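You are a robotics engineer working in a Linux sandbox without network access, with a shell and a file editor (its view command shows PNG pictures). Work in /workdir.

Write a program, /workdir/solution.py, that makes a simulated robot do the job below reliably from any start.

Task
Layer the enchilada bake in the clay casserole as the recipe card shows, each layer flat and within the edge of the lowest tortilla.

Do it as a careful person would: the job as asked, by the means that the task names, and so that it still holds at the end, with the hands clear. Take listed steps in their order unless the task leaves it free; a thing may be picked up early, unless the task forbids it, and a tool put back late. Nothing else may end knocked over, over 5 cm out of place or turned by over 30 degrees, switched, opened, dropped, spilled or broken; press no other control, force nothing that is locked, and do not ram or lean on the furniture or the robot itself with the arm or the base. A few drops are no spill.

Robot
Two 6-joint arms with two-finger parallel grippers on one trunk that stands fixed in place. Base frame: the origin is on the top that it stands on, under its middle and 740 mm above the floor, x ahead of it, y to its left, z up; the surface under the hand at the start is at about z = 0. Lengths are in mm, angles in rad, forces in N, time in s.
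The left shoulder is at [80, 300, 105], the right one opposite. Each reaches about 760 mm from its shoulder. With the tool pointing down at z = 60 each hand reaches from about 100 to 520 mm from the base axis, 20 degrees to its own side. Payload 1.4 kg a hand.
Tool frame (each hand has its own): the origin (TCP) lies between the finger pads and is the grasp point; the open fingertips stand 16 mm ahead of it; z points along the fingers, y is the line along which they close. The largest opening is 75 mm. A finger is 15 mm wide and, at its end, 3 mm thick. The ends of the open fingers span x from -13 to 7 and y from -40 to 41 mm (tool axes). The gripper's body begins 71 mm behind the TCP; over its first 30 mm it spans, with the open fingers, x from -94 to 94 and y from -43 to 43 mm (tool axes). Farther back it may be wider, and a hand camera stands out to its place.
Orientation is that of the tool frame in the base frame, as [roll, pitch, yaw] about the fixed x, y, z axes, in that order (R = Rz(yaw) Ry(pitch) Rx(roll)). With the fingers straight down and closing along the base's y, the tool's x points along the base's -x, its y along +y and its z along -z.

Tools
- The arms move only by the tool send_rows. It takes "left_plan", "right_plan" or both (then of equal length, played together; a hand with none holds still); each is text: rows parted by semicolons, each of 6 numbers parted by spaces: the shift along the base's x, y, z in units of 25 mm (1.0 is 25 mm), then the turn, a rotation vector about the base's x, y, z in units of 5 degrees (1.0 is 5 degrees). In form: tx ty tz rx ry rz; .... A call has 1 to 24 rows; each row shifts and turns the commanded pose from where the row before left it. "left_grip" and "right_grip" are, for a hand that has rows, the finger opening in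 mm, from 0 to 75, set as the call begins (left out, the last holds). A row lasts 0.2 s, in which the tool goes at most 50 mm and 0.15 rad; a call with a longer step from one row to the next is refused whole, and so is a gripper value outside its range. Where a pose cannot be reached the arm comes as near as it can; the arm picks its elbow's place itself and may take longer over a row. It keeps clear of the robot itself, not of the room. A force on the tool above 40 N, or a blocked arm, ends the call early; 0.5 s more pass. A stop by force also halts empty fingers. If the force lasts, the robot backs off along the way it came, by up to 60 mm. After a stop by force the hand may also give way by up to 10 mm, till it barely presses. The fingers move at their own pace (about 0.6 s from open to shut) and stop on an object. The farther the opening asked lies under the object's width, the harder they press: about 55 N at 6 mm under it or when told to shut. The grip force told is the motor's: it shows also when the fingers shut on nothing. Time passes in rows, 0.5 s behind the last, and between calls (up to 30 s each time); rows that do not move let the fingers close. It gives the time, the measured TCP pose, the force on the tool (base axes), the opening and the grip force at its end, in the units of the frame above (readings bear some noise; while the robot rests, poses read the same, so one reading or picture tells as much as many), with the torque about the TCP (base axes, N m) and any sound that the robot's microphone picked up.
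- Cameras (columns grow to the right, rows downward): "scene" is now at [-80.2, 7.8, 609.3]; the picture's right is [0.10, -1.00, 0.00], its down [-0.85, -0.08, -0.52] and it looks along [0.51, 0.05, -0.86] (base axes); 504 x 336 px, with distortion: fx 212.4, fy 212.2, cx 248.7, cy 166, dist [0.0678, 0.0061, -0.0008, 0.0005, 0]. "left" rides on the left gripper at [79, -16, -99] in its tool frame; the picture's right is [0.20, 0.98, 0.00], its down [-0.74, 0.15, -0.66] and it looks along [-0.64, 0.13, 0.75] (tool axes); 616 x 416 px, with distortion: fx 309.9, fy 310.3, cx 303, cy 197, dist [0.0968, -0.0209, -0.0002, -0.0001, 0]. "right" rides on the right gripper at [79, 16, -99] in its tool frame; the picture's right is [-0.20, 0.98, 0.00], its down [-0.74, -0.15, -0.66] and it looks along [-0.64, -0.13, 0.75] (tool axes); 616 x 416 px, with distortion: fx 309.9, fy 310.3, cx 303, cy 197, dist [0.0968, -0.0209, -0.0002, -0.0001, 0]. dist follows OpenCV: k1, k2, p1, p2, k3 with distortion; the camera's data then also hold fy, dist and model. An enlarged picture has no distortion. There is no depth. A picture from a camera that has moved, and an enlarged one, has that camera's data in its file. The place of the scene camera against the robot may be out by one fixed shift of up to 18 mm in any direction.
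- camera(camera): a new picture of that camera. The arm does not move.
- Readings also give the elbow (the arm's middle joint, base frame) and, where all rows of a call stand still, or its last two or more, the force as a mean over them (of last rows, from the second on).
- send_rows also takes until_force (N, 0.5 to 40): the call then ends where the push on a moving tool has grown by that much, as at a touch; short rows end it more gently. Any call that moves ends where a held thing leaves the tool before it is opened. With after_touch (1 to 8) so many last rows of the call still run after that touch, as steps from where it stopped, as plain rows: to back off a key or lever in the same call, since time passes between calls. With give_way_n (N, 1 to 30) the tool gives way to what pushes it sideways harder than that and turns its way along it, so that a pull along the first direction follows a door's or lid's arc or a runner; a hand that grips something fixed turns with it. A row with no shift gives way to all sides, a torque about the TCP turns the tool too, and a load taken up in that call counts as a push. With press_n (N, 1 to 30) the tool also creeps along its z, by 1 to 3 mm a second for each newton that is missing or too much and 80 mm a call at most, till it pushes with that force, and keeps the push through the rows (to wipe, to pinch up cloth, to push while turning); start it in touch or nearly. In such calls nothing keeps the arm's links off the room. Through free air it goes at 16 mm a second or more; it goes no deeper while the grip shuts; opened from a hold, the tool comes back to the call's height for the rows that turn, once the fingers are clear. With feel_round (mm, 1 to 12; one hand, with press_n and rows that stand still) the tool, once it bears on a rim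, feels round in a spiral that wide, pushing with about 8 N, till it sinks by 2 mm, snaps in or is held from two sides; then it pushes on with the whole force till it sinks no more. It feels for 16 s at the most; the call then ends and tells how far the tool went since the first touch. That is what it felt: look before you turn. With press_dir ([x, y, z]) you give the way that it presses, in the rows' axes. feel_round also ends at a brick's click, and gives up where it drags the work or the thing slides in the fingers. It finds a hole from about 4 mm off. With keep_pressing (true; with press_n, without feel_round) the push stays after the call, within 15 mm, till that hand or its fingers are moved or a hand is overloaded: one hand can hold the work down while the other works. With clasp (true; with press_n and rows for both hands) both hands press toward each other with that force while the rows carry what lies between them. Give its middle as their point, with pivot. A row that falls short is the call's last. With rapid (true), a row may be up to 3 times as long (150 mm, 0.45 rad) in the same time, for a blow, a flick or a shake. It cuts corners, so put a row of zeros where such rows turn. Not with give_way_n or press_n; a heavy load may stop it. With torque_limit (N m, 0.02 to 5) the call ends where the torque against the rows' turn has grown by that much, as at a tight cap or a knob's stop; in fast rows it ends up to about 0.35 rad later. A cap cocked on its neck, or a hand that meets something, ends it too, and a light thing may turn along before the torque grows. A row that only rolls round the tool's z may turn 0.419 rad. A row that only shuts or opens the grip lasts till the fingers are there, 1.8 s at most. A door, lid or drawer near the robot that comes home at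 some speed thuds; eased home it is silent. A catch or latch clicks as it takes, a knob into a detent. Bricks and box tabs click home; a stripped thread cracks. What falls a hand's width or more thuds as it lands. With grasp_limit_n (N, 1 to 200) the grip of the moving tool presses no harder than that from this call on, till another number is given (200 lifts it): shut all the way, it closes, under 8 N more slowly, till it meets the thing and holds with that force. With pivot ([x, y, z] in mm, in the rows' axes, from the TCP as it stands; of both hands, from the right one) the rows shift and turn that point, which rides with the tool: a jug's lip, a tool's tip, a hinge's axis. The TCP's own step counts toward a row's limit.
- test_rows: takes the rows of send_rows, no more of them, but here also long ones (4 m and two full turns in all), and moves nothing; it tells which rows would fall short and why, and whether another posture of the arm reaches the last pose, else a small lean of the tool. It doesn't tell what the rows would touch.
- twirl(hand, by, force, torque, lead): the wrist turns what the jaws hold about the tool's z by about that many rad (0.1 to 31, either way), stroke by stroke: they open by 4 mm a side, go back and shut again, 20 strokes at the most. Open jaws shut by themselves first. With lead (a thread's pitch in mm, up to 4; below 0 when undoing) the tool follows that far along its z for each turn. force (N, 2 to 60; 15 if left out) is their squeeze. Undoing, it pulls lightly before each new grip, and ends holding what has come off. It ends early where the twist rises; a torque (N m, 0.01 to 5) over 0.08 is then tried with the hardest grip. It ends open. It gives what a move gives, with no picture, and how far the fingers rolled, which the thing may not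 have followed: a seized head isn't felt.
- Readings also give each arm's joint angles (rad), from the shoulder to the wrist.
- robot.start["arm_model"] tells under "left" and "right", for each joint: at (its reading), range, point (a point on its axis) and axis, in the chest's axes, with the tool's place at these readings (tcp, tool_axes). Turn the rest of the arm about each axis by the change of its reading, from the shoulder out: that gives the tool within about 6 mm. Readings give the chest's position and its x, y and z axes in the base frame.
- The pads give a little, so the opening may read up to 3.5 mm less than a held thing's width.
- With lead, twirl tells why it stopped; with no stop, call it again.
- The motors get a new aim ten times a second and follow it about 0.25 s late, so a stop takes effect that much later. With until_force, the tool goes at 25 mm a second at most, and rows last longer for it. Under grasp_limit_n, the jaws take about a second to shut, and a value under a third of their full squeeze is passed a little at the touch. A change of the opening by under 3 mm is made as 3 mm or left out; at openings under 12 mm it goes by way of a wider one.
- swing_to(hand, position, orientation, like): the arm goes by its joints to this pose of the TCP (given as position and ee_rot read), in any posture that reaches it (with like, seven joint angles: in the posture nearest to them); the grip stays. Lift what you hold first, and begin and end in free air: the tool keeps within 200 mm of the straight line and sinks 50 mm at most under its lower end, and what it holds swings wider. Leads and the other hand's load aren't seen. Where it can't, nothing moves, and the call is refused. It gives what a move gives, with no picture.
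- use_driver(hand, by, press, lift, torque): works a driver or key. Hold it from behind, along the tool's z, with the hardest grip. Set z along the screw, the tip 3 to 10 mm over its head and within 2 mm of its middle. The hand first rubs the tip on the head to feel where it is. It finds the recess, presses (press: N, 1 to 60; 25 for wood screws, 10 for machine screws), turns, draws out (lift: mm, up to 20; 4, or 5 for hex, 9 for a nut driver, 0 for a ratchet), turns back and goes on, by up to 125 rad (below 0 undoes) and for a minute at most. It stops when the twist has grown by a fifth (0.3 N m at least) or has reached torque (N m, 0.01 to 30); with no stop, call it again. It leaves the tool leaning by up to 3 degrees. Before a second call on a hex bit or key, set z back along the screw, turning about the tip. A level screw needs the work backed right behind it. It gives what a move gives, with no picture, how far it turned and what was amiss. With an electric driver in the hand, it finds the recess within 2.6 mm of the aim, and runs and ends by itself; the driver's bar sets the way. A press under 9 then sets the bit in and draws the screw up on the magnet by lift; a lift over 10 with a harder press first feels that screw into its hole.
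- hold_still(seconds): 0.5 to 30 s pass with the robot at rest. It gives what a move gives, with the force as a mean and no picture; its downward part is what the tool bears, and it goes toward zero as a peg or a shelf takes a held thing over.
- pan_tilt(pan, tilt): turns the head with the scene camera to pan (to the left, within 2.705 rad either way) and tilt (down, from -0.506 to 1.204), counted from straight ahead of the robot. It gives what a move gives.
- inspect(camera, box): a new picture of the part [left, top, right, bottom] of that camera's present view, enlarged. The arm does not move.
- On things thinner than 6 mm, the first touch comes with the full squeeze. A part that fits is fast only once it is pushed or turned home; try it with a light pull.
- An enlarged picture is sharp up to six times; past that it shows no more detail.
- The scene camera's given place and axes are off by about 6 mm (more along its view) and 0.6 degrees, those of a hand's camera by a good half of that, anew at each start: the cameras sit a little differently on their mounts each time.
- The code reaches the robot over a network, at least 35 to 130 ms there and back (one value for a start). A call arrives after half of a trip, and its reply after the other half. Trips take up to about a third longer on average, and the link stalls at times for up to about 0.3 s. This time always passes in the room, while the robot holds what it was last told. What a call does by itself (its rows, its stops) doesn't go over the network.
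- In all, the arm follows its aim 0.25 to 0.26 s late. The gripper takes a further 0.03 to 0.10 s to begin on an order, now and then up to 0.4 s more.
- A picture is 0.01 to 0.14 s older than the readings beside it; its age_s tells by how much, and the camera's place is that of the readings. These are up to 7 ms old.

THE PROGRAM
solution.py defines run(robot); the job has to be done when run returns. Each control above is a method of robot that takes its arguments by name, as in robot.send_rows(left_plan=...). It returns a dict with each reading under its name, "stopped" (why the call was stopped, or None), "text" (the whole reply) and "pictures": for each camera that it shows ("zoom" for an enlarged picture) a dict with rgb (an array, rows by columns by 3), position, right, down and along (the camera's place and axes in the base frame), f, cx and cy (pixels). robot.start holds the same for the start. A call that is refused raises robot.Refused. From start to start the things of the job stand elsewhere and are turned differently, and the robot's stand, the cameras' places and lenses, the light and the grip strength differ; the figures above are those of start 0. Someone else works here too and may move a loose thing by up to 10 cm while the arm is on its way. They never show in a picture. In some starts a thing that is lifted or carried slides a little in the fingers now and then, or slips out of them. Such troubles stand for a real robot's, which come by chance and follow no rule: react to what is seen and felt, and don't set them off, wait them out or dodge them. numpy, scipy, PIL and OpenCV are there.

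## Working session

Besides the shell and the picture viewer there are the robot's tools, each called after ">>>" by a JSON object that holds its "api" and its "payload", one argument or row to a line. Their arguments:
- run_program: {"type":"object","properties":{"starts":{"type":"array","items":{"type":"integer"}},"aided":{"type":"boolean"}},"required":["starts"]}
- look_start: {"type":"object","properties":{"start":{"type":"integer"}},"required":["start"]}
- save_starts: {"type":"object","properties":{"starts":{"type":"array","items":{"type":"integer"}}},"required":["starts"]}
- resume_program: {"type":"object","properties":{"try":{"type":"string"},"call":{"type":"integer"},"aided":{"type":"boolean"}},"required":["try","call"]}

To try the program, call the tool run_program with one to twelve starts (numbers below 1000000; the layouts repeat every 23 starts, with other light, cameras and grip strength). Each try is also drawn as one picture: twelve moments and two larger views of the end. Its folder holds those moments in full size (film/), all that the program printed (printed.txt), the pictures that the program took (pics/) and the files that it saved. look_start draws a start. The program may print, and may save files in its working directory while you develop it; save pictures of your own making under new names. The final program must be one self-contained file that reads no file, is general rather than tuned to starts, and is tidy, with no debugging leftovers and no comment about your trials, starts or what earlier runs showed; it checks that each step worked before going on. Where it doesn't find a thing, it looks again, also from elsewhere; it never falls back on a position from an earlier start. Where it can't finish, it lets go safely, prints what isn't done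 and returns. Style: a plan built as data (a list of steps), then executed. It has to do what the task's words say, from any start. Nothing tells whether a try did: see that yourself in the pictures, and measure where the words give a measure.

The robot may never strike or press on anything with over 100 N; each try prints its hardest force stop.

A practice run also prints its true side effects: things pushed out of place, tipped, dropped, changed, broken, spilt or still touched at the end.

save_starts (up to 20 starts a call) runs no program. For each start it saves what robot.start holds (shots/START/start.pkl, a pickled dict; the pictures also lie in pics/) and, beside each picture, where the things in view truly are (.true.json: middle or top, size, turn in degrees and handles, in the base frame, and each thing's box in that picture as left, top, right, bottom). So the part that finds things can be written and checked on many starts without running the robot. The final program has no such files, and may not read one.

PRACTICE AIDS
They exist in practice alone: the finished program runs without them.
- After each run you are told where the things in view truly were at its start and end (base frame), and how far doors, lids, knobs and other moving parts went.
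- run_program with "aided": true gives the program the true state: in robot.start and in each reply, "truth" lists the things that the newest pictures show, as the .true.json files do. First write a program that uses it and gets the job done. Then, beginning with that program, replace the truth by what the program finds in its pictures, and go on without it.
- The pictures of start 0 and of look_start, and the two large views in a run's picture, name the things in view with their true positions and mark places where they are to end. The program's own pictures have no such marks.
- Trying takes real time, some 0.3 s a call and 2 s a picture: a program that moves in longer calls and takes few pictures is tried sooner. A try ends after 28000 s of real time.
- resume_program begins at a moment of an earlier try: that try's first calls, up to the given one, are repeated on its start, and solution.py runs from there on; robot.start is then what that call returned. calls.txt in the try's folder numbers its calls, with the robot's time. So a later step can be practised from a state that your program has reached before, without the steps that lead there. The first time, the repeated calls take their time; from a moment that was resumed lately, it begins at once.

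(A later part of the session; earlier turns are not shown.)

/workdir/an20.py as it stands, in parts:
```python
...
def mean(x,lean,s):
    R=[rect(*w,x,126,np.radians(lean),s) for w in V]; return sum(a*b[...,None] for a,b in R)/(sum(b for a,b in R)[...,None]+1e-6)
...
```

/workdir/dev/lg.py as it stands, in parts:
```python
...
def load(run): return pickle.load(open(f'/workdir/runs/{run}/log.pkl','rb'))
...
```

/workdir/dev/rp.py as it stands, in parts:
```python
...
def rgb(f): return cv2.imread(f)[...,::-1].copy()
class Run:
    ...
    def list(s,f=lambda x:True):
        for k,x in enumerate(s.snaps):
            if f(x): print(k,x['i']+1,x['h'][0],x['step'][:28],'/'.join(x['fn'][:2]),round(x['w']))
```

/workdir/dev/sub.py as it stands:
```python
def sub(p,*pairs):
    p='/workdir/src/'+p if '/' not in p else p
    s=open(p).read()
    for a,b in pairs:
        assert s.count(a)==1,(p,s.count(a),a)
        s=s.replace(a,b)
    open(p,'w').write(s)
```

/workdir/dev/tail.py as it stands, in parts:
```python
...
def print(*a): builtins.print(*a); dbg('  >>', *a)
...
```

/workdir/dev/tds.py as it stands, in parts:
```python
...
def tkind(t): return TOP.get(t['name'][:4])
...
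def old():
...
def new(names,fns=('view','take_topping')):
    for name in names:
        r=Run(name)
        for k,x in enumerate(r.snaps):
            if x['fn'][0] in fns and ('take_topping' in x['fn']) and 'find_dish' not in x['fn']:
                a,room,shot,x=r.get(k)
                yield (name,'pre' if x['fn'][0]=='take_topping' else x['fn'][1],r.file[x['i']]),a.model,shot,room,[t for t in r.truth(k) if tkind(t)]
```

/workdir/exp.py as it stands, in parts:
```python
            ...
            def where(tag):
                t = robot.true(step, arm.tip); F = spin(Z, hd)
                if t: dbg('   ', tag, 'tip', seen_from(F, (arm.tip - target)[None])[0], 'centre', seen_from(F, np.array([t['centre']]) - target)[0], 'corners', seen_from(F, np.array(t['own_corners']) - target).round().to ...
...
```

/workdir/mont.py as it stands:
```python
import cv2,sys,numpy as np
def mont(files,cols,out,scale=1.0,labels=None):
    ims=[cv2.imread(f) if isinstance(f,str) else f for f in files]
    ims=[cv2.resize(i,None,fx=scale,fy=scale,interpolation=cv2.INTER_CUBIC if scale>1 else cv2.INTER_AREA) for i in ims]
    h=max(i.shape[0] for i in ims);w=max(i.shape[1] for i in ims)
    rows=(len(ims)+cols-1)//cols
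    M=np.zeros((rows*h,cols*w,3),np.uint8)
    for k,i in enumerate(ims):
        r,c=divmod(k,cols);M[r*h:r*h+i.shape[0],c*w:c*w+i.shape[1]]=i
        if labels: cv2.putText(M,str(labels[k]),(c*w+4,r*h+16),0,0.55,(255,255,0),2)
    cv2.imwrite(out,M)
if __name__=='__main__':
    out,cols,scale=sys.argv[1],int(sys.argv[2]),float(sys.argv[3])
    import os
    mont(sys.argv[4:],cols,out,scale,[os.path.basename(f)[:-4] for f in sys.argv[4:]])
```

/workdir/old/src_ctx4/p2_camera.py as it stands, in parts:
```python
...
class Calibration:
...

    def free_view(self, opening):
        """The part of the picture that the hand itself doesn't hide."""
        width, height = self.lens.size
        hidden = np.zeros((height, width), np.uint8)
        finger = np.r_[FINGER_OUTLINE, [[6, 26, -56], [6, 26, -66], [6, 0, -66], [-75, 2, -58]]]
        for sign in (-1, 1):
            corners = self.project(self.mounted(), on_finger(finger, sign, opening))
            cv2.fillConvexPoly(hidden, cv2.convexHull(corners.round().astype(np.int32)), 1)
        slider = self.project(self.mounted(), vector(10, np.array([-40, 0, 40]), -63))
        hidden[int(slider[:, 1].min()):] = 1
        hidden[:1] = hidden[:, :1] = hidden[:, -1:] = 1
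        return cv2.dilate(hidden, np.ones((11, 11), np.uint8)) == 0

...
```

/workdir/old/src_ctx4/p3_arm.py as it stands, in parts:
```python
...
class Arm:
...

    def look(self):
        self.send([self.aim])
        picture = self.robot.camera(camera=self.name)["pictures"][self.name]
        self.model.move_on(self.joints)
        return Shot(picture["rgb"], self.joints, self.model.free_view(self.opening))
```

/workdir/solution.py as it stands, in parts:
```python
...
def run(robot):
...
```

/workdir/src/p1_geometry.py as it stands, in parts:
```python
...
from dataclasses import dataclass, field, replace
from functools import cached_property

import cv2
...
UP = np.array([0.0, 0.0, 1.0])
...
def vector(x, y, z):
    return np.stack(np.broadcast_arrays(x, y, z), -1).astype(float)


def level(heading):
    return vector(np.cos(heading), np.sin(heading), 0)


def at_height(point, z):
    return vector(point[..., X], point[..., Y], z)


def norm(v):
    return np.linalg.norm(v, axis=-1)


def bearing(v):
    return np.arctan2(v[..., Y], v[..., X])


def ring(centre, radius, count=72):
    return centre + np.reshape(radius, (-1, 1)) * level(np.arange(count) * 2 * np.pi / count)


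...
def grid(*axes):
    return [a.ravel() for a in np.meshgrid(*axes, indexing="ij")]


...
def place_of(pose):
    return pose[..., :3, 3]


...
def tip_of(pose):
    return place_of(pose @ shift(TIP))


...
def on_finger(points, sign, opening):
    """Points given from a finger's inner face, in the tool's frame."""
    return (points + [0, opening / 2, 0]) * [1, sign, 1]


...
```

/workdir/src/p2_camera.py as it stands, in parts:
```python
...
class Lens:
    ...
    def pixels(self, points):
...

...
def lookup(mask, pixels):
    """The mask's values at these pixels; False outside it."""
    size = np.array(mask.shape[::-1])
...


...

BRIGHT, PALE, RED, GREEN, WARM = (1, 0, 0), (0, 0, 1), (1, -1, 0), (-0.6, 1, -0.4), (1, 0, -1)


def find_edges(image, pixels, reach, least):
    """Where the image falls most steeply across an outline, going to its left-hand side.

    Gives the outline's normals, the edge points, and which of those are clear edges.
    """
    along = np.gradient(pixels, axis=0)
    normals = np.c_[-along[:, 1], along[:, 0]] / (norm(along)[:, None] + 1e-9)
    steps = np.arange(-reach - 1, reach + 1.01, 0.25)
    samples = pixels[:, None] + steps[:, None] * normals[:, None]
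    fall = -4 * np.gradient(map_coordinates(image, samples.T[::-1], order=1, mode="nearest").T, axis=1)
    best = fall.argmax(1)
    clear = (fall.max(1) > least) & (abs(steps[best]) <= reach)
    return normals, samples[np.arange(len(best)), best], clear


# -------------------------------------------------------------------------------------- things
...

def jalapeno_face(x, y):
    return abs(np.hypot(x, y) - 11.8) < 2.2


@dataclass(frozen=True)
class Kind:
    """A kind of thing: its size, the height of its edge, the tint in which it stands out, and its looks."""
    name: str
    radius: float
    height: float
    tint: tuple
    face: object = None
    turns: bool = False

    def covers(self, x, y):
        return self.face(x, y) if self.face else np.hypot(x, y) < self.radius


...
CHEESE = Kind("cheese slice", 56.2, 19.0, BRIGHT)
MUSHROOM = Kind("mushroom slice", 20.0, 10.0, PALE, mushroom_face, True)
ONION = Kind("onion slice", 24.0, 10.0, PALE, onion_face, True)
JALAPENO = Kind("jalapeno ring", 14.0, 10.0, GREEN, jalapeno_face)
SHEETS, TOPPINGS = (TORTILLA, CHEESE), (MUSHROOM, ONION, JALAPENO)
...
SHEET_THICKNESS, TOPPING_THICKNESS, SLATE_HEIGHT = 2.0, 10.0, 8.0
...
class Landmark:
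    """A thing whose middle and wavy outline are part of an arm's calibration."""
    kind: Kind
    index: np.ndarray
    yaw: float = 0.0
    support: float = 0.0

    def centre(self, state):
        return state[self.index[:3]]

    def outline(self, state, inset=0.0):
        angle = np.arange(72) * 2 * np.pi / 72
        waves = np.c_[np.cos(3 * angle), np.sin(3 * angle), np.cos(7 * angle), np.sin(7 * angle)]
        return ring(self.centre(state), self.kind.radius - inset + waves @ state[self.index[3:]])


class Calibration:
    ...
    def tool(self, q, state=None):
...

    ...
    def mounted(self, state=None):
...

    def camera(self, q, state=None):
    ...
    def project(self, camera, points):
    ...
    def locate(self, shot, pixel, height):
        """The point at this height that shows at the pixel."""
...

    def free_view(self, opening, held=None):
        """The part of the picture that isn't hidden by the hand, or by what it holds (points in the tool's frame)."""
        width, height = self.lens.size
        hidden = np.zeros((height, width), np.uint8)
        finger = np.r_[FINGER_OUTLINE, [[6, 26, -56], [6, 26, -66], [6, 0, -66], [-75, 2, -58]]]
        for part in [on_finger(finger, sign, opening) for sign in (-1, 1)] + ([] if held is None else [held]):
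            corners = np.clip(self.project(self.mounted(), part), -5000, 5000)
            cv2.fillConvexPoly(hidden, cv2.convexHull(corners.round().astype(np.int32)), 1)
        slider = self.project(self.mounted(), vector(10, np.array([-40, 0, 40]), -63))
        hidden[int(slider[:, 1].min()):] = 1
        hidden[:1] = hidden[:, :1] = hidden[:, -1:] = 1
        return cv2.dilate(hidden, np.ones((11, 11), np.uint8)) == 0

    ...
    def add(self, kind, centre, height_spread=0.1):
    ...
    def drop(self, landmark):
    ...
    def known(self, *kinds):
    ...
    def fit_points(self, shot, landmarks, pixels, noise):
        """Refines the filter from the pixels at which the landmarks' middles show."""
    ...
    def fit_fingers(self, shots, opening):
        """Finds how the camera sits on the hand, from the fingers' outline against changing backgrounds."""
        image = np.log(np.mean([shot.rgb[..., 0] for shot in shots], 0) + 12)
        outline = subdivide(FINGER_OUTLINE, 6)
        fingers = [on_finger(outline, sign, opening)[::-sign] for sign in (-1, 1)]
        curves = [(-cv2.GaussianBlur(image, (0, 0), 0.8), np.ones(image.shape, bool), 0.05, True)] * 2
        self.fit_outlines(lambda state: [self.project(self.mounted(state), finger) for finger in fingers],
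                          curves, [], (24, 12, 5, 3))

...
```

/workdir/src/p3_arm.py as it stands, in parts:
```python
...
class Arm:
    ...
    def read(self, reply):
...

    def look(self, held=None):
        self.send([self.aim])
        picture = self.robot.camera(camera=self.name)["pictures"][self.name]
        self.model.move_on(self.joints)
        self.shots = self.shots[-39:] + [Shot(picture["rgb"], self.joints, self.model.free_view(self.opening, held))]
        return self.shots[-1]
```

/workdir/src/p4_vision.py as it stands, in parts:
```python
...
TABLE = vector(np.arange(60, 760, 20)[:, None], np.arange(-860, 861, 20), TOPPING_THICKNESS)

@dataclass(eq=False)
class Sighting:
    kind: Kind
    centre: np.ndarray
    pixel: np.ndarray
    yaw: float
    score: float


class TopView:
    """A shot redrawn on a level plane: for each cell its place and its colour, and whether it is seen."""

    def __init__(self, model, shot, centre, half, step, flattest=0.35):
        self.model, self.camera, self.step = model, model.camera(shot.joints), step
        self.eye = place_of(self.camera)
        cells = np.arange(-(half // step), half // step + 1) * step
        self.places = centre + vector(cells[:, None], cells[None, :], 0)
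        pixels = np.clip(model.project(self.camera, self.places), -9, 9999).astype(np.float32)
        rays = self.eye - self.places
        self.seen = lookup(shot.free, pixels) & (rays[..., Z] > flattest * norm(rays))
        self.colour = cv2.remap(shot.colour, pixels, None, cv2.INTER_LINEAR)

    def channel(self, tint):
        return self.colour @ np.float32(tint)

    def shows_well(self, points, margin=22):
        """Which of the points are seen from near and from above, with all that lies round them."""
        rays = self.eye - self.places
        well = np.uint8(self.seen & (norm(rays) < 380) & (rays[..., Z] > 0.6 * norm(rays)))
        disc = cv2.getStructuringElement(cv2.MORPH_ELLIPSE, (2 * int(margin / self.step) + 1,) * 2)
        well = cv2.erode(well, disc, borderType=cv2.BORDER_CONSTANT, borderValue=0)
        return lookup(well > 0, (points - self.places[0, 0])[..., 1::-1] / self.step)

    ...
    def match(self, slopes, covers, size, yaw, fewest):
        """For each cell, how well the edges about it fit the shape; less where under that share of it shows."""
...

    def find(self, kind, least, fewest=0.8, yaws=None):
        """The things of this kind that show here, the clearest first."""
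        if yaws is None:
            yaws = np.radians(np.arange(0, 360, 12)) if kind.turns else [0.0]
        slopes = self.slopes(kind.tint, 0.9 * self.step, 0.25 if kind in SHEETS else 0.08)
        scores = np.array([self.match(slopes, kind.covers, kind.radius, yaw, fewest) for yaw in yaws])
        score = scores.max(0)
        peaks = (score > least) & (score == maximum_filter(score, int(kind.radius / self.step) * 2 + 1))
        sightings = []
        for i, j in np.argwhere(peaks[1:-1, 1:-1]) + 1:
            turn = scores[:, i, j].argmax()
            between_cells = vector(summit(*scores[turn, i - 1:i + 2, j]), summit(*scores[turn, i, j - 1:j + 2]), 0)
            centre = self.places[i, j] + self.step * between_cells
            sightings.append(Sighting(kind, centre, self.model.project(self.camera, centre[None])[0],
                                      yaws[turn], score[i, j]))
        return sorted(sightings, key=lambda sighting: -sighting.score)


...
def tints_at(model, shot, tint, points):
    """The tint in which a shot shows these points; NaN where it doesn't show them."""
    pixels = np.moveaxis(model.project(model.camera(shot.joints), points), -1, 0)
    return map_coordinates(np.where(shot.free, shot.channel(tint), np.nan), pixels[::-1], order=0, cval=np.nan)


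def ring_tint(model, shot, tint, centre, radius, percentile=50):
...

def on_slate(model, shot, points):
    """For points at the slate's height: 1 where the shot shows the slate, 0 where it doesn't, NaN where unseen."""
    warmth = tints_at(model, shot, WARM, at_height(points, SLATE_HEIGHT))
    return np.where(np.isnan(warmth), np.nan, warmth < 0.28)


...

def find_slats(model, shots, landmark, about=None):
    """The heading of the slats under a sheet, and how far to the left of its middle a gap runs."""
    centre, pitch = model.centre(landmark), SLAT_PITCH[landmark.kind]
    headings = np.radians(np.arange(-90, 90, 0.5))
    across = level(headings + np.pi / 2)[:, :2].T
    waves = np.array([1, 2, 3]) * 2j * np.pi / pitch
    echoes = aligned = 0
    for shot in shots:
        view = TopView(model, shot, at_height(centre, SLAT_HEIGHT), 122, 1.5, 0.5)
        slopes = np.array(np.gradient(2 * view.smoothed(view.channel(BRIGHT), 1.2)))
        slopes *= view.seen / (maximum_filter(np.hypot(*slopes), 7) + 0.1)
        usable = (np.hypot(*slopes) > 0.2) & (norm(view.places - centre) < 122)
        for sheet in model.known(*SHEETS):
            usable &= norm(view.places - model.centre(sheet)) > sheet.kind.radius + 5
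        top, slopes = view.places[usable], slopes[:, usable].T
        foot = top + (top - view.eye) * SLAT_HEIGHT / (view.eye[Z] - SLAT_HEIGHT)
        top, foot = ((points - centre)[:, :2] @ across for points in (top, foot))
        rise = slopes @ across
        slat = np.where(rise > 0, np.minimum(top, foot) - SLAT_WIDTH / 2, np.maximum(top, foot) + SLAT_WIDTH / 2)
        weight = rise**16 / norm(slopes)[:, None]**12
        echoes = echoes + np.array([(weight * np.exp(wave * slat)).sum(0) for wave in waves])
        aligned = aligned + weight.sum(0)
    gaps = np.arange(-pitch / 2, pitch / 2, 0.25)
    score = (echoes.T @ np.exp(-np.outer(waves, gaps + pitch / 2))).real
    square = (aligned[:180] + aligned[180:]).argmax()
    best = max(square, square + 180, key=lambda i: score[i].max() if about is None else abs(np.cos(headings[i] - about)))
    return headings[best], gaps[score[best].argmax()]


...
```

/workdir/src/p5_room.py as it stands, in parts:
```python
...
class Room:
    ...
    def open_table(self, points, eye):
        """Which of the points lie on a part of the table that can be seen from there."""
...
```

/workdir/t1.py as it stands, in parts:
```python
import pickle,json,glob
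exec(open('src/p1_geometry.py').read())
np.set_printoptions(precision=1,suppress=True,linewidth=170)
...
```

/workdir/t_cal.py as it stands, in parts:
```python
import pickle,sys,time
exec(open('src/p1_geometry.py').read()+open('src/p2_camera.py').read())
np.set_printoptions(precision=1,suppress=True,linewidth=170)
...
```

```bash
cd /workdir && cp -r src old/src_ctx5 && cat > /tmp/e.py <<'EOF'
import sys; sys.path.insert(0,'dev')
from sub import sub
sub('p2_camera.py',
('''@dataclass
class Shot:
    """A hand camera's picture, with the joint angles at which it was taken."""
    rgb: np.ndarray
    joints: np.ndarray
    free: np.ndarray

    @cached_property
    def colour(self):
        return np.log(cv2.GaussianBlur(self.rgb.astype(np.float32), (0, 0), 0.8) + 12)

    def channel(self, weights):
        return self.colour @ np.float32(weights)


BRIGHT, PALE, RED, GREEN, WARM = (1, 0, 0), (0, 0, 1), (1, -1, 0), (-0.6, 1, -0.4), (1, 0, -1)
''','''BRIGHT, PALE, RED, GREEN, WARM = (1, 0, 0), (0, 0, 1), (1, -1, 0), (-0.6, 1, -0.4), (1, 0, -1)


def tinted(rgb, tint):
    """A weighted sum of the colours' logarithms; with weights that add up to 0, shade hardly changes it."""
    return np.log(rgb + np.float32(12)) @ np.float32(tint)


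class Shot:
    """A hand camera's picture, the joint angles at which it was taken, and the part that the hand leaves free."""

    def __init__(self, rgb, joints, free):
        self.rgb, self.joints, self.free = cv2.GaussianBlur(rgb, (0, 0), 0.8), joints, free
        self.plain_green = np.median(tinted(self.rgb[::4, ::4], GREEN))

    def channel(self, tint):
        return tinted(self.rgb, tint)
'''),
('''def jalapeno_face(x, y):
    return abs(np.hypot(x, y) - 11.8) < 2.2


''',''),
('''    """A kind of thing: its size, the height of its edge, the tint in which it stands out, and its looks."""
    name: str
    radius: float
    height: float
    tint: tuple
    face: object = None
    turns: bool = False
''','''    """A kind of thing: its size, the height of its edge, the tint in which it stands out, by how much
    it is greener than the table, and its face unless that is round."""
    name: str
    radius: float
    height: float
    tint: tuple
    greener: tuple = (-np.inf, np.inf)
    face: object = None
'''),
('''PALE, mushroom_face, True)''','''PALE, (-0.03, 0.03), mushroom_face)'''),
('''PALE, onion_face, True)''','''PALE, (0.026, 0.11), onion_face)'''),
('''GREEN, jalapeno_face)''','''GREEN, (0.17, np.inf))'''),
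('''@dataclass(eq=False)
class Landmark:''','''@dataclass
class Lie:
    """How a topping lies: which way and how far off the slate begins, its lean on that edge, its face's height."""
    uphill: float = 0.0
    edge: float = np.inf
    tilt: float = 0.0
    height: float = TOPPING_THICKNESS

    @property
    def slope(self):
        return np.tan(self.tilt) * level(self.uphill)

    @property
    def normal(self):
        return np.cos(self.tilt) * (UP - self.slope)


@dataclass(eq=False)
class Landmark:'''),
('''    support: float = 0.0

    def centre''','''    support: float = 0.0
    lie: Lie = None

    def centre'''),
('''        image = np.log(np.mean([shot.rgb[..., 0] for shot in shots], 0) + 12)
''','''        image = tinted(np.mean([shot.rgb for shot in shots], 0), BRIGHT)
'''),
('''[(-cv2.GaussianBlur(image, (0, 0), 0.8), np.ones''','''[(-image, np.ones'''),
('''    def free_view(self, opening, held=None):
        """The part of the picture that isn't hidden by the hand, or by what it holds (points in the tool's frame)."""''',
'''    def free_view(self, opening):
        """The part of the picture that isn't hidden by the hand."""'''),
('''        for part in [on_finger(finger, sign, opening) for sign in (-1, 1)] + ([] if held is None else [held]):
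            corners = np.clip(self.project(self.mounted(), part), -5000, 5000)''',
'''        for sign in (-1, 1):
            corners = np.clip(self.project(self.mounted(), on_finger(finger, sign, opening)), -5000, 5000)'''),
)
sub('p1_geometry.py',('from functools import cached_property\n',''))
sub('p3_arm.py',
('''    def look(self, held=None):''','''    def look(self):'''),
('''        self.shots = self.shots[-39:] + [Shot(picture["rgb"], self.joints, self.model.free_view(self.opening, held))]''',
'''        self.shots = self.shots[-29:] + [Shot(picture["rgb"], self.joints, self.model.free_view(self.opening))]'''),
)
sub('p4_vision.py',
('''    yaw: float
    score: float
''','''    yaw: float
    score: float
    lie: Lie = None
'''),
('''    """A shot redrawn on a level plane: for each cell its place and its colour, and whether it is seen."""

    def __init__(self, model, shot, centre, half, step, flattest=0.35):
        self.model, self.camera, self.step = model, model.camera(shot.joints), step
''','''    """A shot redrawn on a plane: for each cell its place and its colour, and whether it is seen."""

    def __init__(self, model, shot, centre, half, step, flattest=0.35, slope=(0, 0, 0)):
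        self.model, self.shot, self.camera, self.step = model, shot, model.camera(shot.joints), step
'''),
('''        self.places = centre + vector(cells[:, None], cells[None, :], 0)
''','''        x, y = cells[:, None], cells[None, :]
        self.places = centre + vector(x, y, x * slope[X] + y * slope[Y])
'''),
('''        self.colour = cv2.remap(shot.colour, pixels, None, cv2.INTER_LINEAR)

    def channel(self, tint):
        return self.colour @ np.float32(tint)
''','''        self.rgb = cv2.remap(np.float32(shot.rgb), pixels, None, cv2.INTER_LINEAR)

    def channel(self, tint):
        return tinted(self.rgb, tint)

    def disc(self, radius):
        return cv2.getStructuringElement(cv2.MORPH_ELLIPSE, (2 * int(radius / self.step) + 1,) * 2)
'''),
('''        disc = cv2.getStructuringElement(cv2.MORPH_ELLIPSE, (2 * int(margin / self.step) + 1,) * 2)
        well = cv2.erode(well, disc, borderType''','''        well = cv2.erode(well, self.disc(margin), borderType'''),
('''    def find(self, kind, least, fewest=0.8, yaws=None):
        """The things of this kind that show here, the clearest first."""
        if yaws is None:
            yaws = np.radians(np.arange(0, 360, 12)) if kind.turns else [0.0]
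        slopes = self.slopes(kind.tint, 0.9 * self.step, 0.25 if kind in SHEETS else 0.08)
        scores = np.array([self.match(slopes, kind.covers, kind.radius, yaw, fewest) for yaw in yaws])
''','''    def greenness(self, kind):
        """For each cell, how much of what lies about it is as green as this kind of thing."""
        green = np.uint8(self.seen & (self.channel(GREEN) > self.shot.plain_green + kind.greener[0]))
        green = cv2.morphologyEx(cv2.medianBlur(green, 3), cv2.MORPH_CLOSE, self.disc(0.7 * kind.radius))
        return cv2.GaussianBlur(np.float32(green), (0, 0), 0.55 * kind.radius / self.step, borderType=cv2.BORDER_CONSTANT)

    def find(self, kind, least, fewest=0.8, yaws=None):
        """The things of this kind that show here, the clearest first."""
        if yaws is None or not kind.face:
            yaws = np.radians(np.arange(0, 360, 12)) if kind.face else [0.0]
        if kind is JALAPENO:
            scores = self.greenness(kind)[None]
        else:
            slopes = self.slopes(kind.tint, 0.9 * self.step, 0.25 if kind in SHEETS else 0.08)
            scores = np.array([self.match(slopes, kind.covers, kind.radius, yaw, fewest) for yaw in yaws])
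'''),
('''    pixels = np.moveaxis(model.project(model.camera(shot.joints), points), -1, 0)
    return map_coordinates(np.where(shot.free, shot.channel(tint), np.nan), pixels[::-1], order=0, cval=np.nan)
''','''    pixels = model.project(model.camera(shot.joints), points) + 0.5
    index = np.clip(pixels, 0, model.lens.size - 1).astype(int)
    return np.where(lookup(shot.free, pixels), tinted(shot.rgb[index[..., 1], index[..., 0]], tint), np.nan)
'''),
)
s=open('src/p4_vision.py').read()
a=s.index('def on_slate('); b=s.index('def find_slats(')
s=s[:a]+'''def looks_right(model, shot, sighting):
    """Whether a sighting has the hue of its kind."""
    low, high = sighting.kind.greener
    return not sighting.kind.face or low < ring_tint(model, shot, GREEN, sighting.centre, 7) - shot.plain_green < high


def stands_out(model, shot, sighting):
    """Whether a topping's face is paler than nearly all that lies around it."""
    kind, centre = sighting.kind, sighting.centre
    return not kind.face or (ring_tint(model, shot, kind.tint, centre, 7, 60)
                             > ring_tint(model, shot, kind.tint, centre, kind.radius + 8, 80) + 0.04)


def find_lie(model, shot, sighting):
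    """How a topping lies, judged by where the edge of the dark slate runs under it or beside it."""
    kind, centre = sighting.kind, at_height(sighting.centre, SLATE_HEIGHT)
    around = np.concatenate([ring(np.zeros(3), kind.radius + out, 48) for out in (4, 9, 14, 19)])
    slate = np.nan_to_num(np.sign(0.28 - tints_at(model, shot, WARM, centre + around)))
    headings, edges = np.radians(np.arange(0, 360, 4)), np.arange(-46.0, 46.5)
    score = np.tanh(((level(headings) @ around.T)[:, None] - edges[:, None]) / 2) @ slate
    best = np.unravel_index(score.argmax(), score.shape)
    uphill, edge = headings[best[0]], edges[best[1]]
    if (slate > 0).sum() < 8:
        return Lie()
    to_eye = place_of(model.camera(shot.joints)) - centre
    edge += SLATE_HEIGHT * max(-to_eye @ level(uphill) / to_eye[Z], 0)

    x, y = grid(*[np.arange(-26, 26.5)] * 2)
    along = (vector(x, y, 0) @ level(uphill - sighting.yaw))[kind.covers(x, y)]
    if edge < along.mean() + 0.5:
        return Lie(uphill, edge, 0.0, TOPPING_THICKNESS + SLATE_HEIGHT)
    tilts = np.radians(np.arange(40, 5, -1))
    tilt = np.interp(edge, SLATE_HEIGHT / np.tan(tilts) + TOPPING_THICKNESS * np.sin(tilts) + along.min() * np.cos(tilts), tilts)
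    tilt *= SLATE_HEIGHT / np.sin(tilt) < np.ptp(along)
    return Lie(uphill, edge, tilt, TOPPING_THICKNESS * np.cos(tilt) - along.min() * np.sin(tilt))


def set_on(model, shot, sighting, lie):
    """The sighting, moved to the middle of the topping's face if it lies like that."""
    depth = 0 if sighting.kind.face else TOPPING_THICKNESS / 2 * lie.normal
    centre = model.locate(shot, sighting.pixel, (lie.height * UP - depth)[Z]) + depth
    return replace(sighting, centre=centre, lie=lie)


def face_pixel(model, shot, sighting):
    return model.project(model.camera(shot.joints), sighting.centre[None])[0]


def sight_toppings(model, shot, room, centre, half, step):
    """The toppings that a shot shows about a place, each at the height of what it lies on."""
    view = TopView(model, shot, at_height(centre, TOPPING_THICKNESS + SLATE_HEIGHT / 2), half, step, 0.3)
    view.seen &= room.open_table(view.places, view.eye)
    sightings = []
    for sighting in sorted((s for kind in TOPPINGS for s in view.find(kind, 0.33)), key=lambda s: -s.score):
        if looks_right(model, shot, sighting) and all(norm(s.centre - sighting.centre) > 22 for s in sightings):
            for _ in range(2):
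                sighting = set_on(model, shot, sighting, find_lie(model, shot, sighting))
            sightings.append(sighting)
    return view, sightings


def spot_toppings(model, shot, room, centre, half, step=1.5):
    """Brings the toppings' landmarks about a place up to date with a shot."""
    view, sightings = sight_toppings(model, shot, room, centre, half, step)
    room.looks += view.shows_well(TABLE)
    seen = {}
    for landmark in model.known(*TOPPINGS):
        place = model.centre(landmark)
        same = next((s for s in sightings if s.kind is landmark.kind and norm((s.centre - place)[:2]) < 22), None)
        if view.shows_well(place) and not (same and abs(same.lie.height - landmark.lie.height) < 2.5):
            model.drop(landmark)
            landmark = same and model.add(same.kind, same.centre, 1.0)
        if same:
            sightings.remove(same)
            seen[landmark] = same
    for sighting in sightings:
        ray = view.eye - sighting.centre
        if sighting.score > 0.42 and ray[Z] > 0.45 * norm(ray) and stands_out(model, shot, sighting):
            seen[model.add(sighting.kind, sighting.centre, 1.0)] = sighting
    for landmark, sighting in seen.items():
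        if landmark.lie is None or view.shows_well(sighting.centre):
            landmark.yaw, landmark.lie = sighting.yaw, sighting.lie
    if seen:
        model.fit_points(shot, list(seen), [face_pixel(model, shot, sighting) for sighting in seen.values()], 2.0)


def follow_topping(model, shot, topping):
    """Fits a known topping in a close and slanting shot; False where the shot shows that it has gone."""
    kind, centre, lie = topping.kind, model.centre(topping), topping.lie
    view = TopView(model, shot, centre, 55, 1.0, 0.15, lie.slope * bool(kind.face))
    for sighting in view.find(kind, 0.27, yaws=topping.yaw + np.radians([-12, 0, 12])):
        if norm(sighting.centre - centre) < 16 and looks_right(model, shot, sighting):
            pixel = sighting.pixel if kind.face else face_pixel(model, shot, set_on(model, shot, sighting, lie))
            model.fit_points(shot, [topping], [pixel], 3.0)
            return True
    ray = view.eye - centre
    return min(ray @ lie.normal, ray[Z]) < 0.35 * norm(ray)


'''+s[b:]
open('src/p4_vision.py','w').write(s)
EOF
python /tmp/e.py && grep -n "on_slate\|\.turns\|\.colour" src/*.py
cat > an36.py <<'EOF'
exec(open('dev/tds.py').read())
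import itertools, collections, time
part=int(sys.argv[1]); rows=[]
for n,(name,m,shot,room,T) in enumerate(itertools.chain(old(),new(['015_start0','015_start5']))):
    if name[1] not in ('close','take_topping','scan') or n%2!=part: continue
    cam=m.camera(shot.joints); eye=place_of(cam)
    T=[t for t in T if norm((t['centre']-room.dish)[:2])>110]
    if not T: continue
    t0=min(T,key=lambda t:norm(t['centre']-eye))
    view,S=sight_toppings(m,shot,room,np.array(t0['centre'],float),140,1.5)
    for t in T:
        c=np.array(t['centre'],float)
        if not view.shows_well(c+5*UP): continue
        s=min([s for s in S if s.kind is tkind(t) and norm((s.centre-c)[:2])<20],key=lambda s:norm(s.centre-c),default=None)
        rows.append((name,t,s and dict(vars(s),kind=s.kind.name,lie=vars(s.lie),mid=s.centre-5*s.lie.normal),eye))
    for s in S:
        if not any(s.kind is tkind(t) and norm((s.centre-t['centre'])[:2])<20 for t in T) and s.score>0.42 and stands_out(m,shot,s): print('false',name[0],name[2][-13:],s.kind.name,s.centre,s.score)
pickle.dump(rows,open(f'tmp/lie{part}.pkl','wb'))
EOF
time (python an36.py 0 & python an36.py 1; wait)
cat > an37.py <<'EOF'
import pickle,numpy as np
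np.set_printoptions(precision=1,suppress=True)
rows=pickle.load(open('tmp/lie0.pkl','rb'))+pickle.load(open('tmp/lie1.pkl','rb'))
for k in ('mush','onio','jala'):
    R=[r for r in rows if r[1]['name'][:4]==k]; F=[r for r in R if r[2]]
    E=np.array([r[2]['mid']-r[1]['centre'] for r in F])
    print(k,len(F),'/',len(R),'err mean',E.mean(0),'sd',E.std(0),'max',abs(E).max(0),'score',np.round(np.percentile([r[2]['score'] for r in F],[0,5,50]),2))
for n,t,s,eye in rows:
    if s is None: print('miss',n[0],n[2][-13:],t['name'][:4],t['centre'],t['tilt'])
    elif t['tilt']>2 or s['lie']['tilt']>0 or abs(s['mid'][2]-t['centre'][2])>2:
        print(n[0][4:],n[1][:5],t['name'][:4],t['centre'],'tilt',t['tilt'],'est',round(np.degrees(s['lie']['tilt'])),'edge',round(s['lie']['edge'],1),'up',round(np.degrees(s['lie']['uphill'])),'err',s['mid']-t['centre'],round(float(s['score']),2))
EOF
python an37.py
```

```text
src/p6_skills.py:189:        slate = np.nan_to_num(on_slate(model, shot, points)) * (points[..., Z] < SLATE_HEIGHT + 1)
false 013_start1 098_right.png jalapeno ring [ 604.3 -141.8   10. ] 0.7461463
false 013_start17 125_right.png jalapeno ring [595.5 -23.   15. ] 0.7783345
false 013_start1 095_right.png jalapeno ring [ 622.8 -139.4   10. ] 0.5966874
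false 013_start1 109_right.png jalapeno ring [ 626.1 -147.    10. ] 0.5535042
false 013_start1 109_right.png jalapeno ring [ 599.9 -151.6   10. ] 0.49422467
false 013_start3 126_right.png jalapeno ring [ 550.2 -385.5   10. ] 0.4546652
false 013_start3 126_right.png jalapeno ring [ 550.7 -360.4   10. ] 0.45183754
false 013_start12 097_right.png jalapeno ring [ 599.2 -154.2   10. ] 0.73743343
mush 44 / 45 err mean [-0.8 -0.1 -0.2] sd [1.9 1.8 0.7] max [9.4 7.  3.4] score [0.4 0.5 0.6]
onio 32 / 33 err mean [-0.6 -0.1 -0.2] sd [1.9 1.6 0.9] max [5.1 3.4 5. ] score [0.4 0.5 0.6]
jala 51 / 53 err mean [ 0.  -0.6 -0.2] sd [1.8 1.6 0.4] max [6.2 4.9 2.3] score [0.8 0.8 0.8]
miss 013_start2 106_right.png mush [424.0, -320.0, 13.0] 0
start8 close mush [416.0, -196.0, 12.0] tilt 25 est 22 edge 7.1 up 272 err [-0.3  0.7 -0.7] 0.51
start8 close onio [564.0, -304.0, 11.0] tilt 23 est 29 edge 6.0 up 180 err [-3.6  2.7  0.7] 0.42
start12 close onio [387.0, -188.0, 10.0] tilt 14 est 0 edge 26.2 up 304 err [ 0.   1.5 -5. ] 0.53
start17 scan mush [413.0, -97.0, 13.0] tilt 25 est 21 edge 7.4 up 276 err [ 0.1 -1.7 -1.8] 0.56
start17 scan jala [497.0, -90.0, 10.0] tilt 21 est 22 edge 11.3 up 268 err [ 0.3 -1.8 -0.4] 0.83
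start17 close mush [413.0, -97.0, 13.0] tilt 25 est 23 edge 6.0 up 276 err [-1.1  0.3 -1.3] 0.52
start17 close jala [497.0, -90.0, 10.0] tilt 21 est 21 edge 12.0 up 268 err [ 0.1 -1.1 -0.6] 0.81
start0 close mush [544.0, -336.0, 13.0] tilt 0 est 14 edge 15.0 up 124 err [-2.   0.2 -3.4] 0.55
start1 close jala [563.0, -321.0, 11.0] tilt 30 est 26 edge 9.0 up 176 err [ 1.1  0.3 -0.7] 0.83
start1 close jala [563.0, -321.0, 11.0] tilt 30 est 29 edge 8.0 up 180 err [ 1.  -2.1 -0.4] 0.83
start3 close jala [496.0, -675.0, 13.0] tilt 0 est 28 edge 8.0 up 136 err [-4.2 -1.8 -2.3] 0.82
start7 close mush [409.0, -328.0, 13.0] tilt 0 est 28 edge 4.0 up 64 err [-0.3  1.6 -0.2] 0.59
miss 013_start9 097_right.png jala [446.0, -42.0, 5.0] 0
start15 scan mush [474.0, -118.0, 10.0] tilt 18 est 17 edge 12.1 up 272 err [ 0.  -1.5 -0. ] 0.58
miss 013_start15 097_right.png jala [418.0, -48.0, 5.0] 0
start0 take_ mush [544.0, -336.0, 13.0] tilt 0 est 15 edge 13.9 up 128 err [-1.  -0.9 -3.2] 0.57
start5 take_ jala [454.0, -341.0, 13.0] tilt 38 est 38 edge 6.0 up 88 err [ 0.2  2.4 -0.9] 0.76
miss 015_start5 233_right.png onio [391.0, -48.0, 5.0] 0
start5 take_ onio [397.0, -317.0, 13.0] tilt 0 est 19 edge 7.0 up 36 err [ 0.9  1.  -1.5] 0.58
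start5 take_ jala [454.0, -341.0, 13.0] tilt 38 est 38 edge 6.0 up 88 err [-2.1 -0.  -0.9] 0.77
start5 take_ jala [454.0, -341.0, 13.0] tilt 38 est 32 edge 7.0 up 92 err [-1.  -1.8 -1.8] 0.83
real	0m36.750s
user	1m5.430s
sys	0m1.952s
```

```bash
cd /workdir && cat > /tmp/e.py <<'EOF'
import sys; sys.path.insert(0,'dev')
from sub import sub
s=open('src/p4_vision.py').read()
a=s.index('def find_lie('); b=s.index('def set_on(')
s=s[:a]+'''def find_slate(model, shot, centre, radius):
    """The dark slate about a place, as a corner: for both edges, the heading into it and how far off they run."""
    around = np.concatenate([ring(np.zeros(3), radius + out, 48) for out in (4, 9, 14, 20, 26)])
    slate = np.nan_to_num(np.sign(0.28 - tints_at(model, shot, WARM, centre + around)))
    if (slate > 0).sum() < 8:
        return np.zeros(2), np.full(2, 99.0)
    headings, edges = np.radians(np.arange(0, 360, 3)), np.arange(-56.0, 50)
    beyond = np.float32(1 + np.tanh(((level(headings) @ around.T)[:, None] - edges[:, None]) / 2))
    score = (beyond * np.float32(slate)) @ np.roll(beyond, -30, 0).transpose(0, 2, 1)
    turn, *offs = np.unravel_index(score.argmax(), score.shape)
    headings = headings[turn] + np.array([0, np.pi / 2])
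    to_eye = place_of(model.camera(shot.joints)) - centre
    return headings, edges[offs] + SLATE_HEIGHT * np.maximum(-level(headings) @ to_eye / to_eye[Z], 0)


def find_lie(model, shot, sighting):
    """How a topping lies: on the table, on the slate, or leaning on the slate's edge."""
    kind = sighting.kind
    headings, edges = find_slate(model, shot, at_height(sighting.centre, SLATE_HEIGHT), kind.radius)
    uphill, edge = headings[edges.argmax()], edges.max()
    if edges.min() > 0:
        uphill, edge = bearing(edges @ level(headings)), norm(edges)
    x, y = grid(*[np.arange(-26, 26.5)] * 2)
    along = (vector(x, y, 0) @ level(uphill - sighting.yaw))[kind.covers(x, y)]
    if edge < along.mean() + 1.5:
        return Lie(uphill, edge, 0.0, TOPPING_THICKNESS + SLATE_HEIGHT)
    tilts = np.radians(np.arange(40, 5, -1))
    reaches = SLATE_HEIGHT / np.tan(tilts) + TOPPING_THICKNESS * np.sin(tilts) + along.min() * np.cos(tilts)
    tilt = np.interp(edge, reaches, tilts)
    tilt *= SLATE_HEIGHT / np.sin(tilt) < np.ptp(along) + 1
    return Lie(uphill, edge, tilt, TOPPING_THICKNESS * np.cos(tilt) - along.min() * np.sin(tilt))


'''+s[b:]
open('src/p4_vision.py','w').write(s)
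EOF
python /tmp/e.py; (python an36.py 0 & python an36.py 1; wait) >/dev/null; python an37.py | cut -c1-120
python mont.py tmp/m.png 3 0.6 runs/013_start2/pics/106_right.png runs/013_start9/pics/097_right.png runs/015_start5/pics/233_right.png runs/013_start17/pics/125_right.png runs/013_start3/pics/126_right.png runs/013_start1/pics/098_right.png
```

```text
mush 44 / 45 err mean [-0.8 -0.2 -0.1] sd [1.9 1.9 0.2] max [9.4 7.  1.1] score [0.4 0.5 0.6]
onio 32 / 33 err mean [-0.7 -0.2  0. ] sd [1.9 1.6 0.1] max [5.1 3.4 0.7] score [0.4 0.5 0.6]
jala 51 / 53 err mean [ 0.  -0.6 -0.1] sd [1.8 1.6 0.3] max [6.2 4.9 1.8] score [0.8 0.8 0.8]
miss 013_start2 106_right.png mush [424.0, -320.0, 13.0] 0
start8 close mush [416.0, -196.0, 12.0] tilt 25 est 24 edge 6.0 up 270 err [-0.4  0.7 -0.3] 0.51
start8 close onio [564.0, -304.0, 11.0] tilt 23 est 29 edge 6.0 up 180 err [-3.6  2.7  0.7] 0.42
start12 close onio [387.0, -188.0, 10.0] tilt 14 est 14 edge 14.1 up 270 err [-0.3  0.9 -0.1] 0.53
start17 scan mush [413.0, -97.0, 13.0] tilt 25 est 24 edge 5.5 up 273 err [ 0.1 -1.8 -1.1] 0.56
start17 scan jala [497.0, -90.0, 10.0] tilt 21 est 21 edge 12.3 up 267 err [ 0.3 -1.8 -0.6] 0.83
start17 close mush [413.0, -97.0, 13.0] tilt 25 est 25 edge 5.0 up 273 err [-1.2  0.2 -0.8] 0.52
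start17 close jala [497.0, -90.0, 10.0] tilt 21 est 21 edge 12.0 up 270 err [ 0.1 -1.1 -0.6] 0.81
start1 close jala [563.0, -321.0, 11.0] tilt 30 est 29 edge 8.0 up 180 err [ 1.1  0.5 -0.4] 0.83
start1 close jala [563.0, -321.0, 11.0] tilt 30 est 29 edge 8.0 up 180 err [ 1.  -2.1 -0.4] 0.83
miss 013_start9 097_right.png jala [446.0, -42.0, 5.0] 0
start15 scan mush [474.0, -118.0, 10.0] tilt 18 est 17 edge 12.0 up 270 err [-0.  -1.4 -0. ] 0.58
miss 013_start15 097_right.png jala [418.0, -48.0, 5.0] 0
start5 take_ jala [454.0, -341.0, 13.0] tilt 38 est 40 edge 6.0 up 90 err [ 0.3  2.4 -0.8] 0.76
miss 015_start5 233_right.png onio [391.0, -48.0, 5.0] 0
start5 take_ jala [454.0, -341.0, 13.0] tilt 38 est 40 edge 6.0 up 90 err [-2.2  0.  -0.8] 0.77
start5 take_ jala [454.0, -341.0, 13.0] tilt 38 est 32 edge 7.0 up 90 err [-1.  -1.8 -1.8] 0.83
```

View /workdir/tmp/m.png

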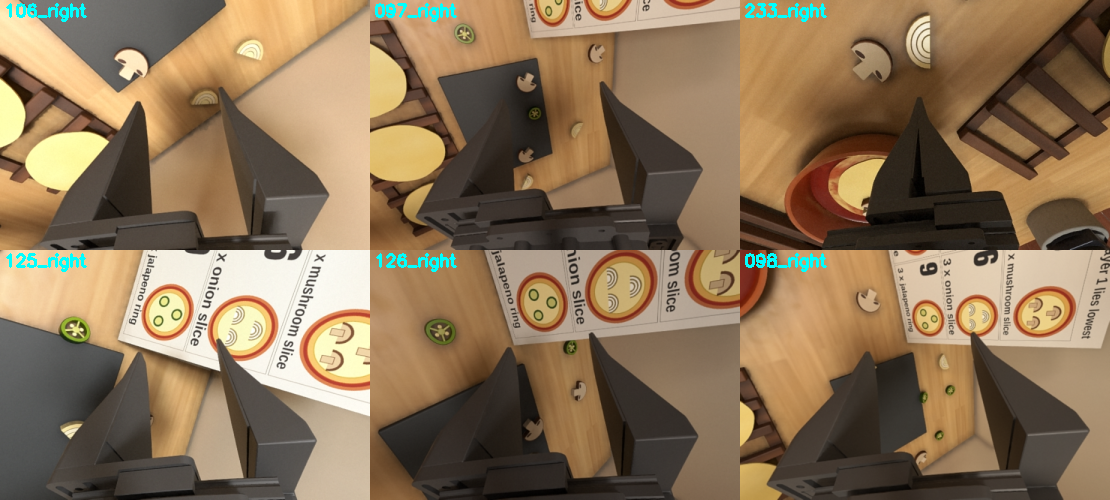

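```bash
cd /workdir && cat > an38.py <<'EOF'
exec(open('dev/tds.py').read())
import itertools
want={'013_start2/pics/106':(424,-320,18),'013_start9/pics/097':(446,-42,10),'013_start15/pics/097':(418,-48,10),'015_start5/pics/233':(391,-48,10)}
for name,m,shot,room,T in itertools.chain(old(),new(['015_start5'])):
    for w,c in want.items():
        if w in name[2]:
            c=np.array(c,float); view=TopView(m,shot,at_height(c,14),60,1.5,0.3); ok=room.open_table(view.places,view.eye)
            print(w,'open',ok.mean().round(2),'plain',shot.plain_green.round(3),[(s.kind.name[:2],round(float(s.score),2),round(float(ring_tint(m,shot,GREEN,s.centre,7)-shot.plain_green),3),int(np.exp(ring_tint(m,shot,BRIGHT,s.centre,7))-12)) for k in TOPPINGS for s in view.find(k,0.33) if norm(s.centre-c)<20])
EOF
python an38.py
```

```text
013_start2/pics/106 open 1.0 plain -0.006 [('mu', 0.6, 0.03, 253), ('on', 0.36, 0.03, 255)]
013_start9/pics/097 open 1.0 plain -0.019 []
013_start15/pics/097 open 1.0 plain -0.005 []
015_start5/pics/233 open 1.0 plain -0.0 [('on', 0.53, 0.024, 209)]
```

```bash
cd /workdir && python - <<'EOF'
import pickle, numpy as np
rows=pickle.load(open('tmp/cands.pkl','rb'))
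A=np.array([r[3:10] for r in rows if r[1]=='onio' and r[2]=='none']); sc,so,G,W,R,el,d=A.T
for lo in (0.01,0.015,0.02,0.026): print(lo,[int(((G>lo)&(G<.11)&(so>0.04)&(sc>0.42)&(el>.45)&c).sum()) for c in (True,d<380,W<0.62-0*d, (G>0.026)|(W<0.45))])
EOF
cat > an38.py <<'EOF'
exec(open('dev/tds.py').read())
for name,m,shot,room,T in old():
    if '013_start9/pics/097' in name[2]:
        c=np.array((446,-42,10.)); print(m.project(m.camera(shot.joints),c[None]),[t['centre'] for t in T if 'jala' in t['name']])
        view=TopView(m,shot,at_height(c,14),60,1.5,0.3); g=view.channel(GREEN)-shot.plain_green
        print(g.max(),view.greenness(JALAPENO).max(),view.seen.mean(),view.find(JALAPENO,0.2)); break
EOF
python an38.py
```

```text
0.01 [18, 6, 7, 6]
0.015 [10, 3, 5, 6]
0.02 [6, 1, 2, 5]
0.026 [5, 1, 2, 5]
[[156.7  55.8]] [[422.0, -425.0, 5.0], [446.0, -42.0, 5.0], [530.0, -208.0, 13.0]]
0.2736938 0.2583382 0.8117664990092973 [Sighting(kind=Kind(name='jalapeno ring', radius=14.0, height=10.0, tint=(-0.6, 1, -0.4), greener=(0.17, inf), face=None), centre=array([453. , -46.6,  14. ]), pixel=array([166.6,  60.5]), yaw=0.0, score=np.float32(0.2583382), lie=None)]
```

```bash
cd /workdir && sed -i 's/GREEN, (0.17, np.inf))/GREEN, (0.12, np.inf))/; s/(-0.03, 0.03), mushroom_face/(-0.03, 0.04), mushroom_face/; s/(0.026, 0.11), onion_face/(0.018, 0.11), onion_face/' src/p2_camera.py && cat > an39.py <<'EOF'
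exec(open('dev/tds.py').read())
import itertools
part=int(sys.argv[1]); rows=[]
for n,(name,m,shot,room,T) in enumerate(itertools.chain(old(),new(['015_start0','015_start5']))):
    if name[1]!='pre' or n%2!=part: continue
    tip=tip_of(m.tool(shot.joints)); T=[t for t in T if norm((t['centre']-room.dish)[:2])>110]
    if not T: continue
    t=min(T,key=lambda t:norm(t['centre']-tip)); c=np.array(t['centre'],float)
    if norm((c-tip)[:2])>50: continue
    kind=tkind(t); lie=Lie(height=c[2]+5)
    if t['tilt']>2:
        up=np.round(bearing((471,-219,0)-c if c[1]>-500 else (381,-569,0)-c)/(np.pi/2))*np.pi/2
        lie=Lie(up,5,np.radians(t['tilt']),c[2]+5*np.cos(np.radians(t['tilt'])))
    c=c+5*lie.normal; m.landmarks=[]; st,cov=m.state[:25].copy(),m.covariance[:25,:25].copy()
    res=[]
    for off in [(0,0,0),(45,10,0),(-40,20,0),(10,-45,0),(0,48,0)]:
        m.state,m.covariance,m.landmarks=st.copy(),cov.copy(),[]
        l=m.add(kind,c+off,1.0); l.yaw=np.radians(t['yaw']); l.lie=lie
        view=TopView(m,shot,c+off,55,1.0,0.15,lie.slope*bool(kind.face))
        S=[s for s in view.find(kind,0.15,yaws=l.yaw+np.radians([-12,0,12])) if norm(s.centre-c-off)<16]
        ray=view.eye-c-off; el=min(ray@lie.normal,ray[2])/norm(ray)
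        ok=follow_topping(m,shot,l)
        res.append((ok,S[0].score if S else 0,bool(S) and looks_right(m,shot,S[0]),el,m.centre(l)-c-off))
    rows.append((name,t['name'][:4],t['tilt'],res))
pickle.dump(rows,open(f'tmp/pre{part}.pkl','wb'))
EOF
(python an36.py 0 & python an36.py 1; wait) | cut -c1-90; python an37.py | grep -v tilt; (python an39.py 0 & python an39.py 1; wait); python - <<'EOF'
import pickle,numpy as np
np.set_printoptions(precision=1,suppress=True)
rows=pickle.load(open('tmp/pre0.pkl','rb'))+pickle.load(open('tmp/pre1.pkl','rb'))
for k in ('mush','onio','jala'):
    R=[r for r in rows if r[1]==k]; E=np.array([r[3][0][4] for r in R])
    print(k,len(R),'ok',sum(r[3][0][0] for r in R),'scores',np.round(np.sort([r[3][0][1] for r in R])[:6],2).tolist(),'err',E.mean(0),E.std(0),'absent passes',sum(x[0] and x[3]>0.35 for r in R for x in r[3][1:]),'/',4*len(R))
for n,k,t,res in rows:
    if not res[0][0] or res[0][1]<0.3 or t>2 or not res[0][2]: print(n[0],n[2][-13:],k,t,[np.round(x,2).tolist() for x in res[0]])
EOF
```

```text
false 013_start1 098_right.png jalapeno ring [ 605.  -141.9   10. ] 0.8400429
false 013_start17 125_right.png jalapeno ring [600.6 -22.   10. ] 0.82812124
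false 013_start1 095_right.png jalapeno ring [ 623.1 -141.6   10. ] 0.7901125
false 013_start1 109_right.png jalapeno ring [ 605.3 -145.    10. ] 0.8156823
false 013_start3 126_right.png jalapeno ring [ 553.5 -375.3   10. ] 0.6898807
false 013_start7 096_right.png jalapeno ring [600.8 -25.2  10. ] 0.46536934
false 013_start12 097_right.png jalapeno ring [ 599.4 -154.1   10. ] 0.8262544
mush 45 / 45 err mean [-0.8 -0.2 -0. ] sd [1.9 1.8 0.2] max [9.4 7.  1.1] score [0.4 0.5 0.6]
onio 33 / 33 err mean [-0.7 -0.2  0. ] sd [1.9 1.6 0.1] max [5.1 3.4 0.7] score [0.4 0.5 0.6]
jala 53 / 53 err mean [ 0.  -0.6 -0.1] sd [1.8 1.6 0.3] max [6.  4.8 1.8] score [0.8 0.8 0.8]
mush 29 ok 28 scores [0.0, 0.32, 0.34, 0.43, 0.45, 0.47] err [-0.9  1.1 -0. ] [3.5 2.6 0. ] absent passes 0 / 116
onio 18 ok 18 scores [0.27000001072883606, 0.4099999964237213, 0.4699999988079071, 0.5099999904632568, 0.5199999809265137, 0.5299999713897705] err [-0.7  0.4 -0. ] [1.7 1.8 0. ] absent passes 0 / 72
jala 30 ok 30 scores [0.5699999928474426, 0.7400000095367432, 0.7799999713897705, 0.8199999928474426, 0.8199999928474426, 0.8299999833106995] err [1.1 0.7 0. ] [3.3 1.6 0. ] absent passes 1 / 120Traceback (most recent call last):
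  File "<stdin>", line 8, in <module>
    return _wrapfunc(a, 'round', decimals=decimals, out=out)
    return _wrapit(obj, method, *args, **kwds)
    result = getattr(arr, method)(*args, **kwds)
numpy._core._exceptions._UFuncOutputCastingError: Cannot cast ufunc 'multiply' output from dtype('float64') to dtype('bool') with casting rule 'same_kind'
```

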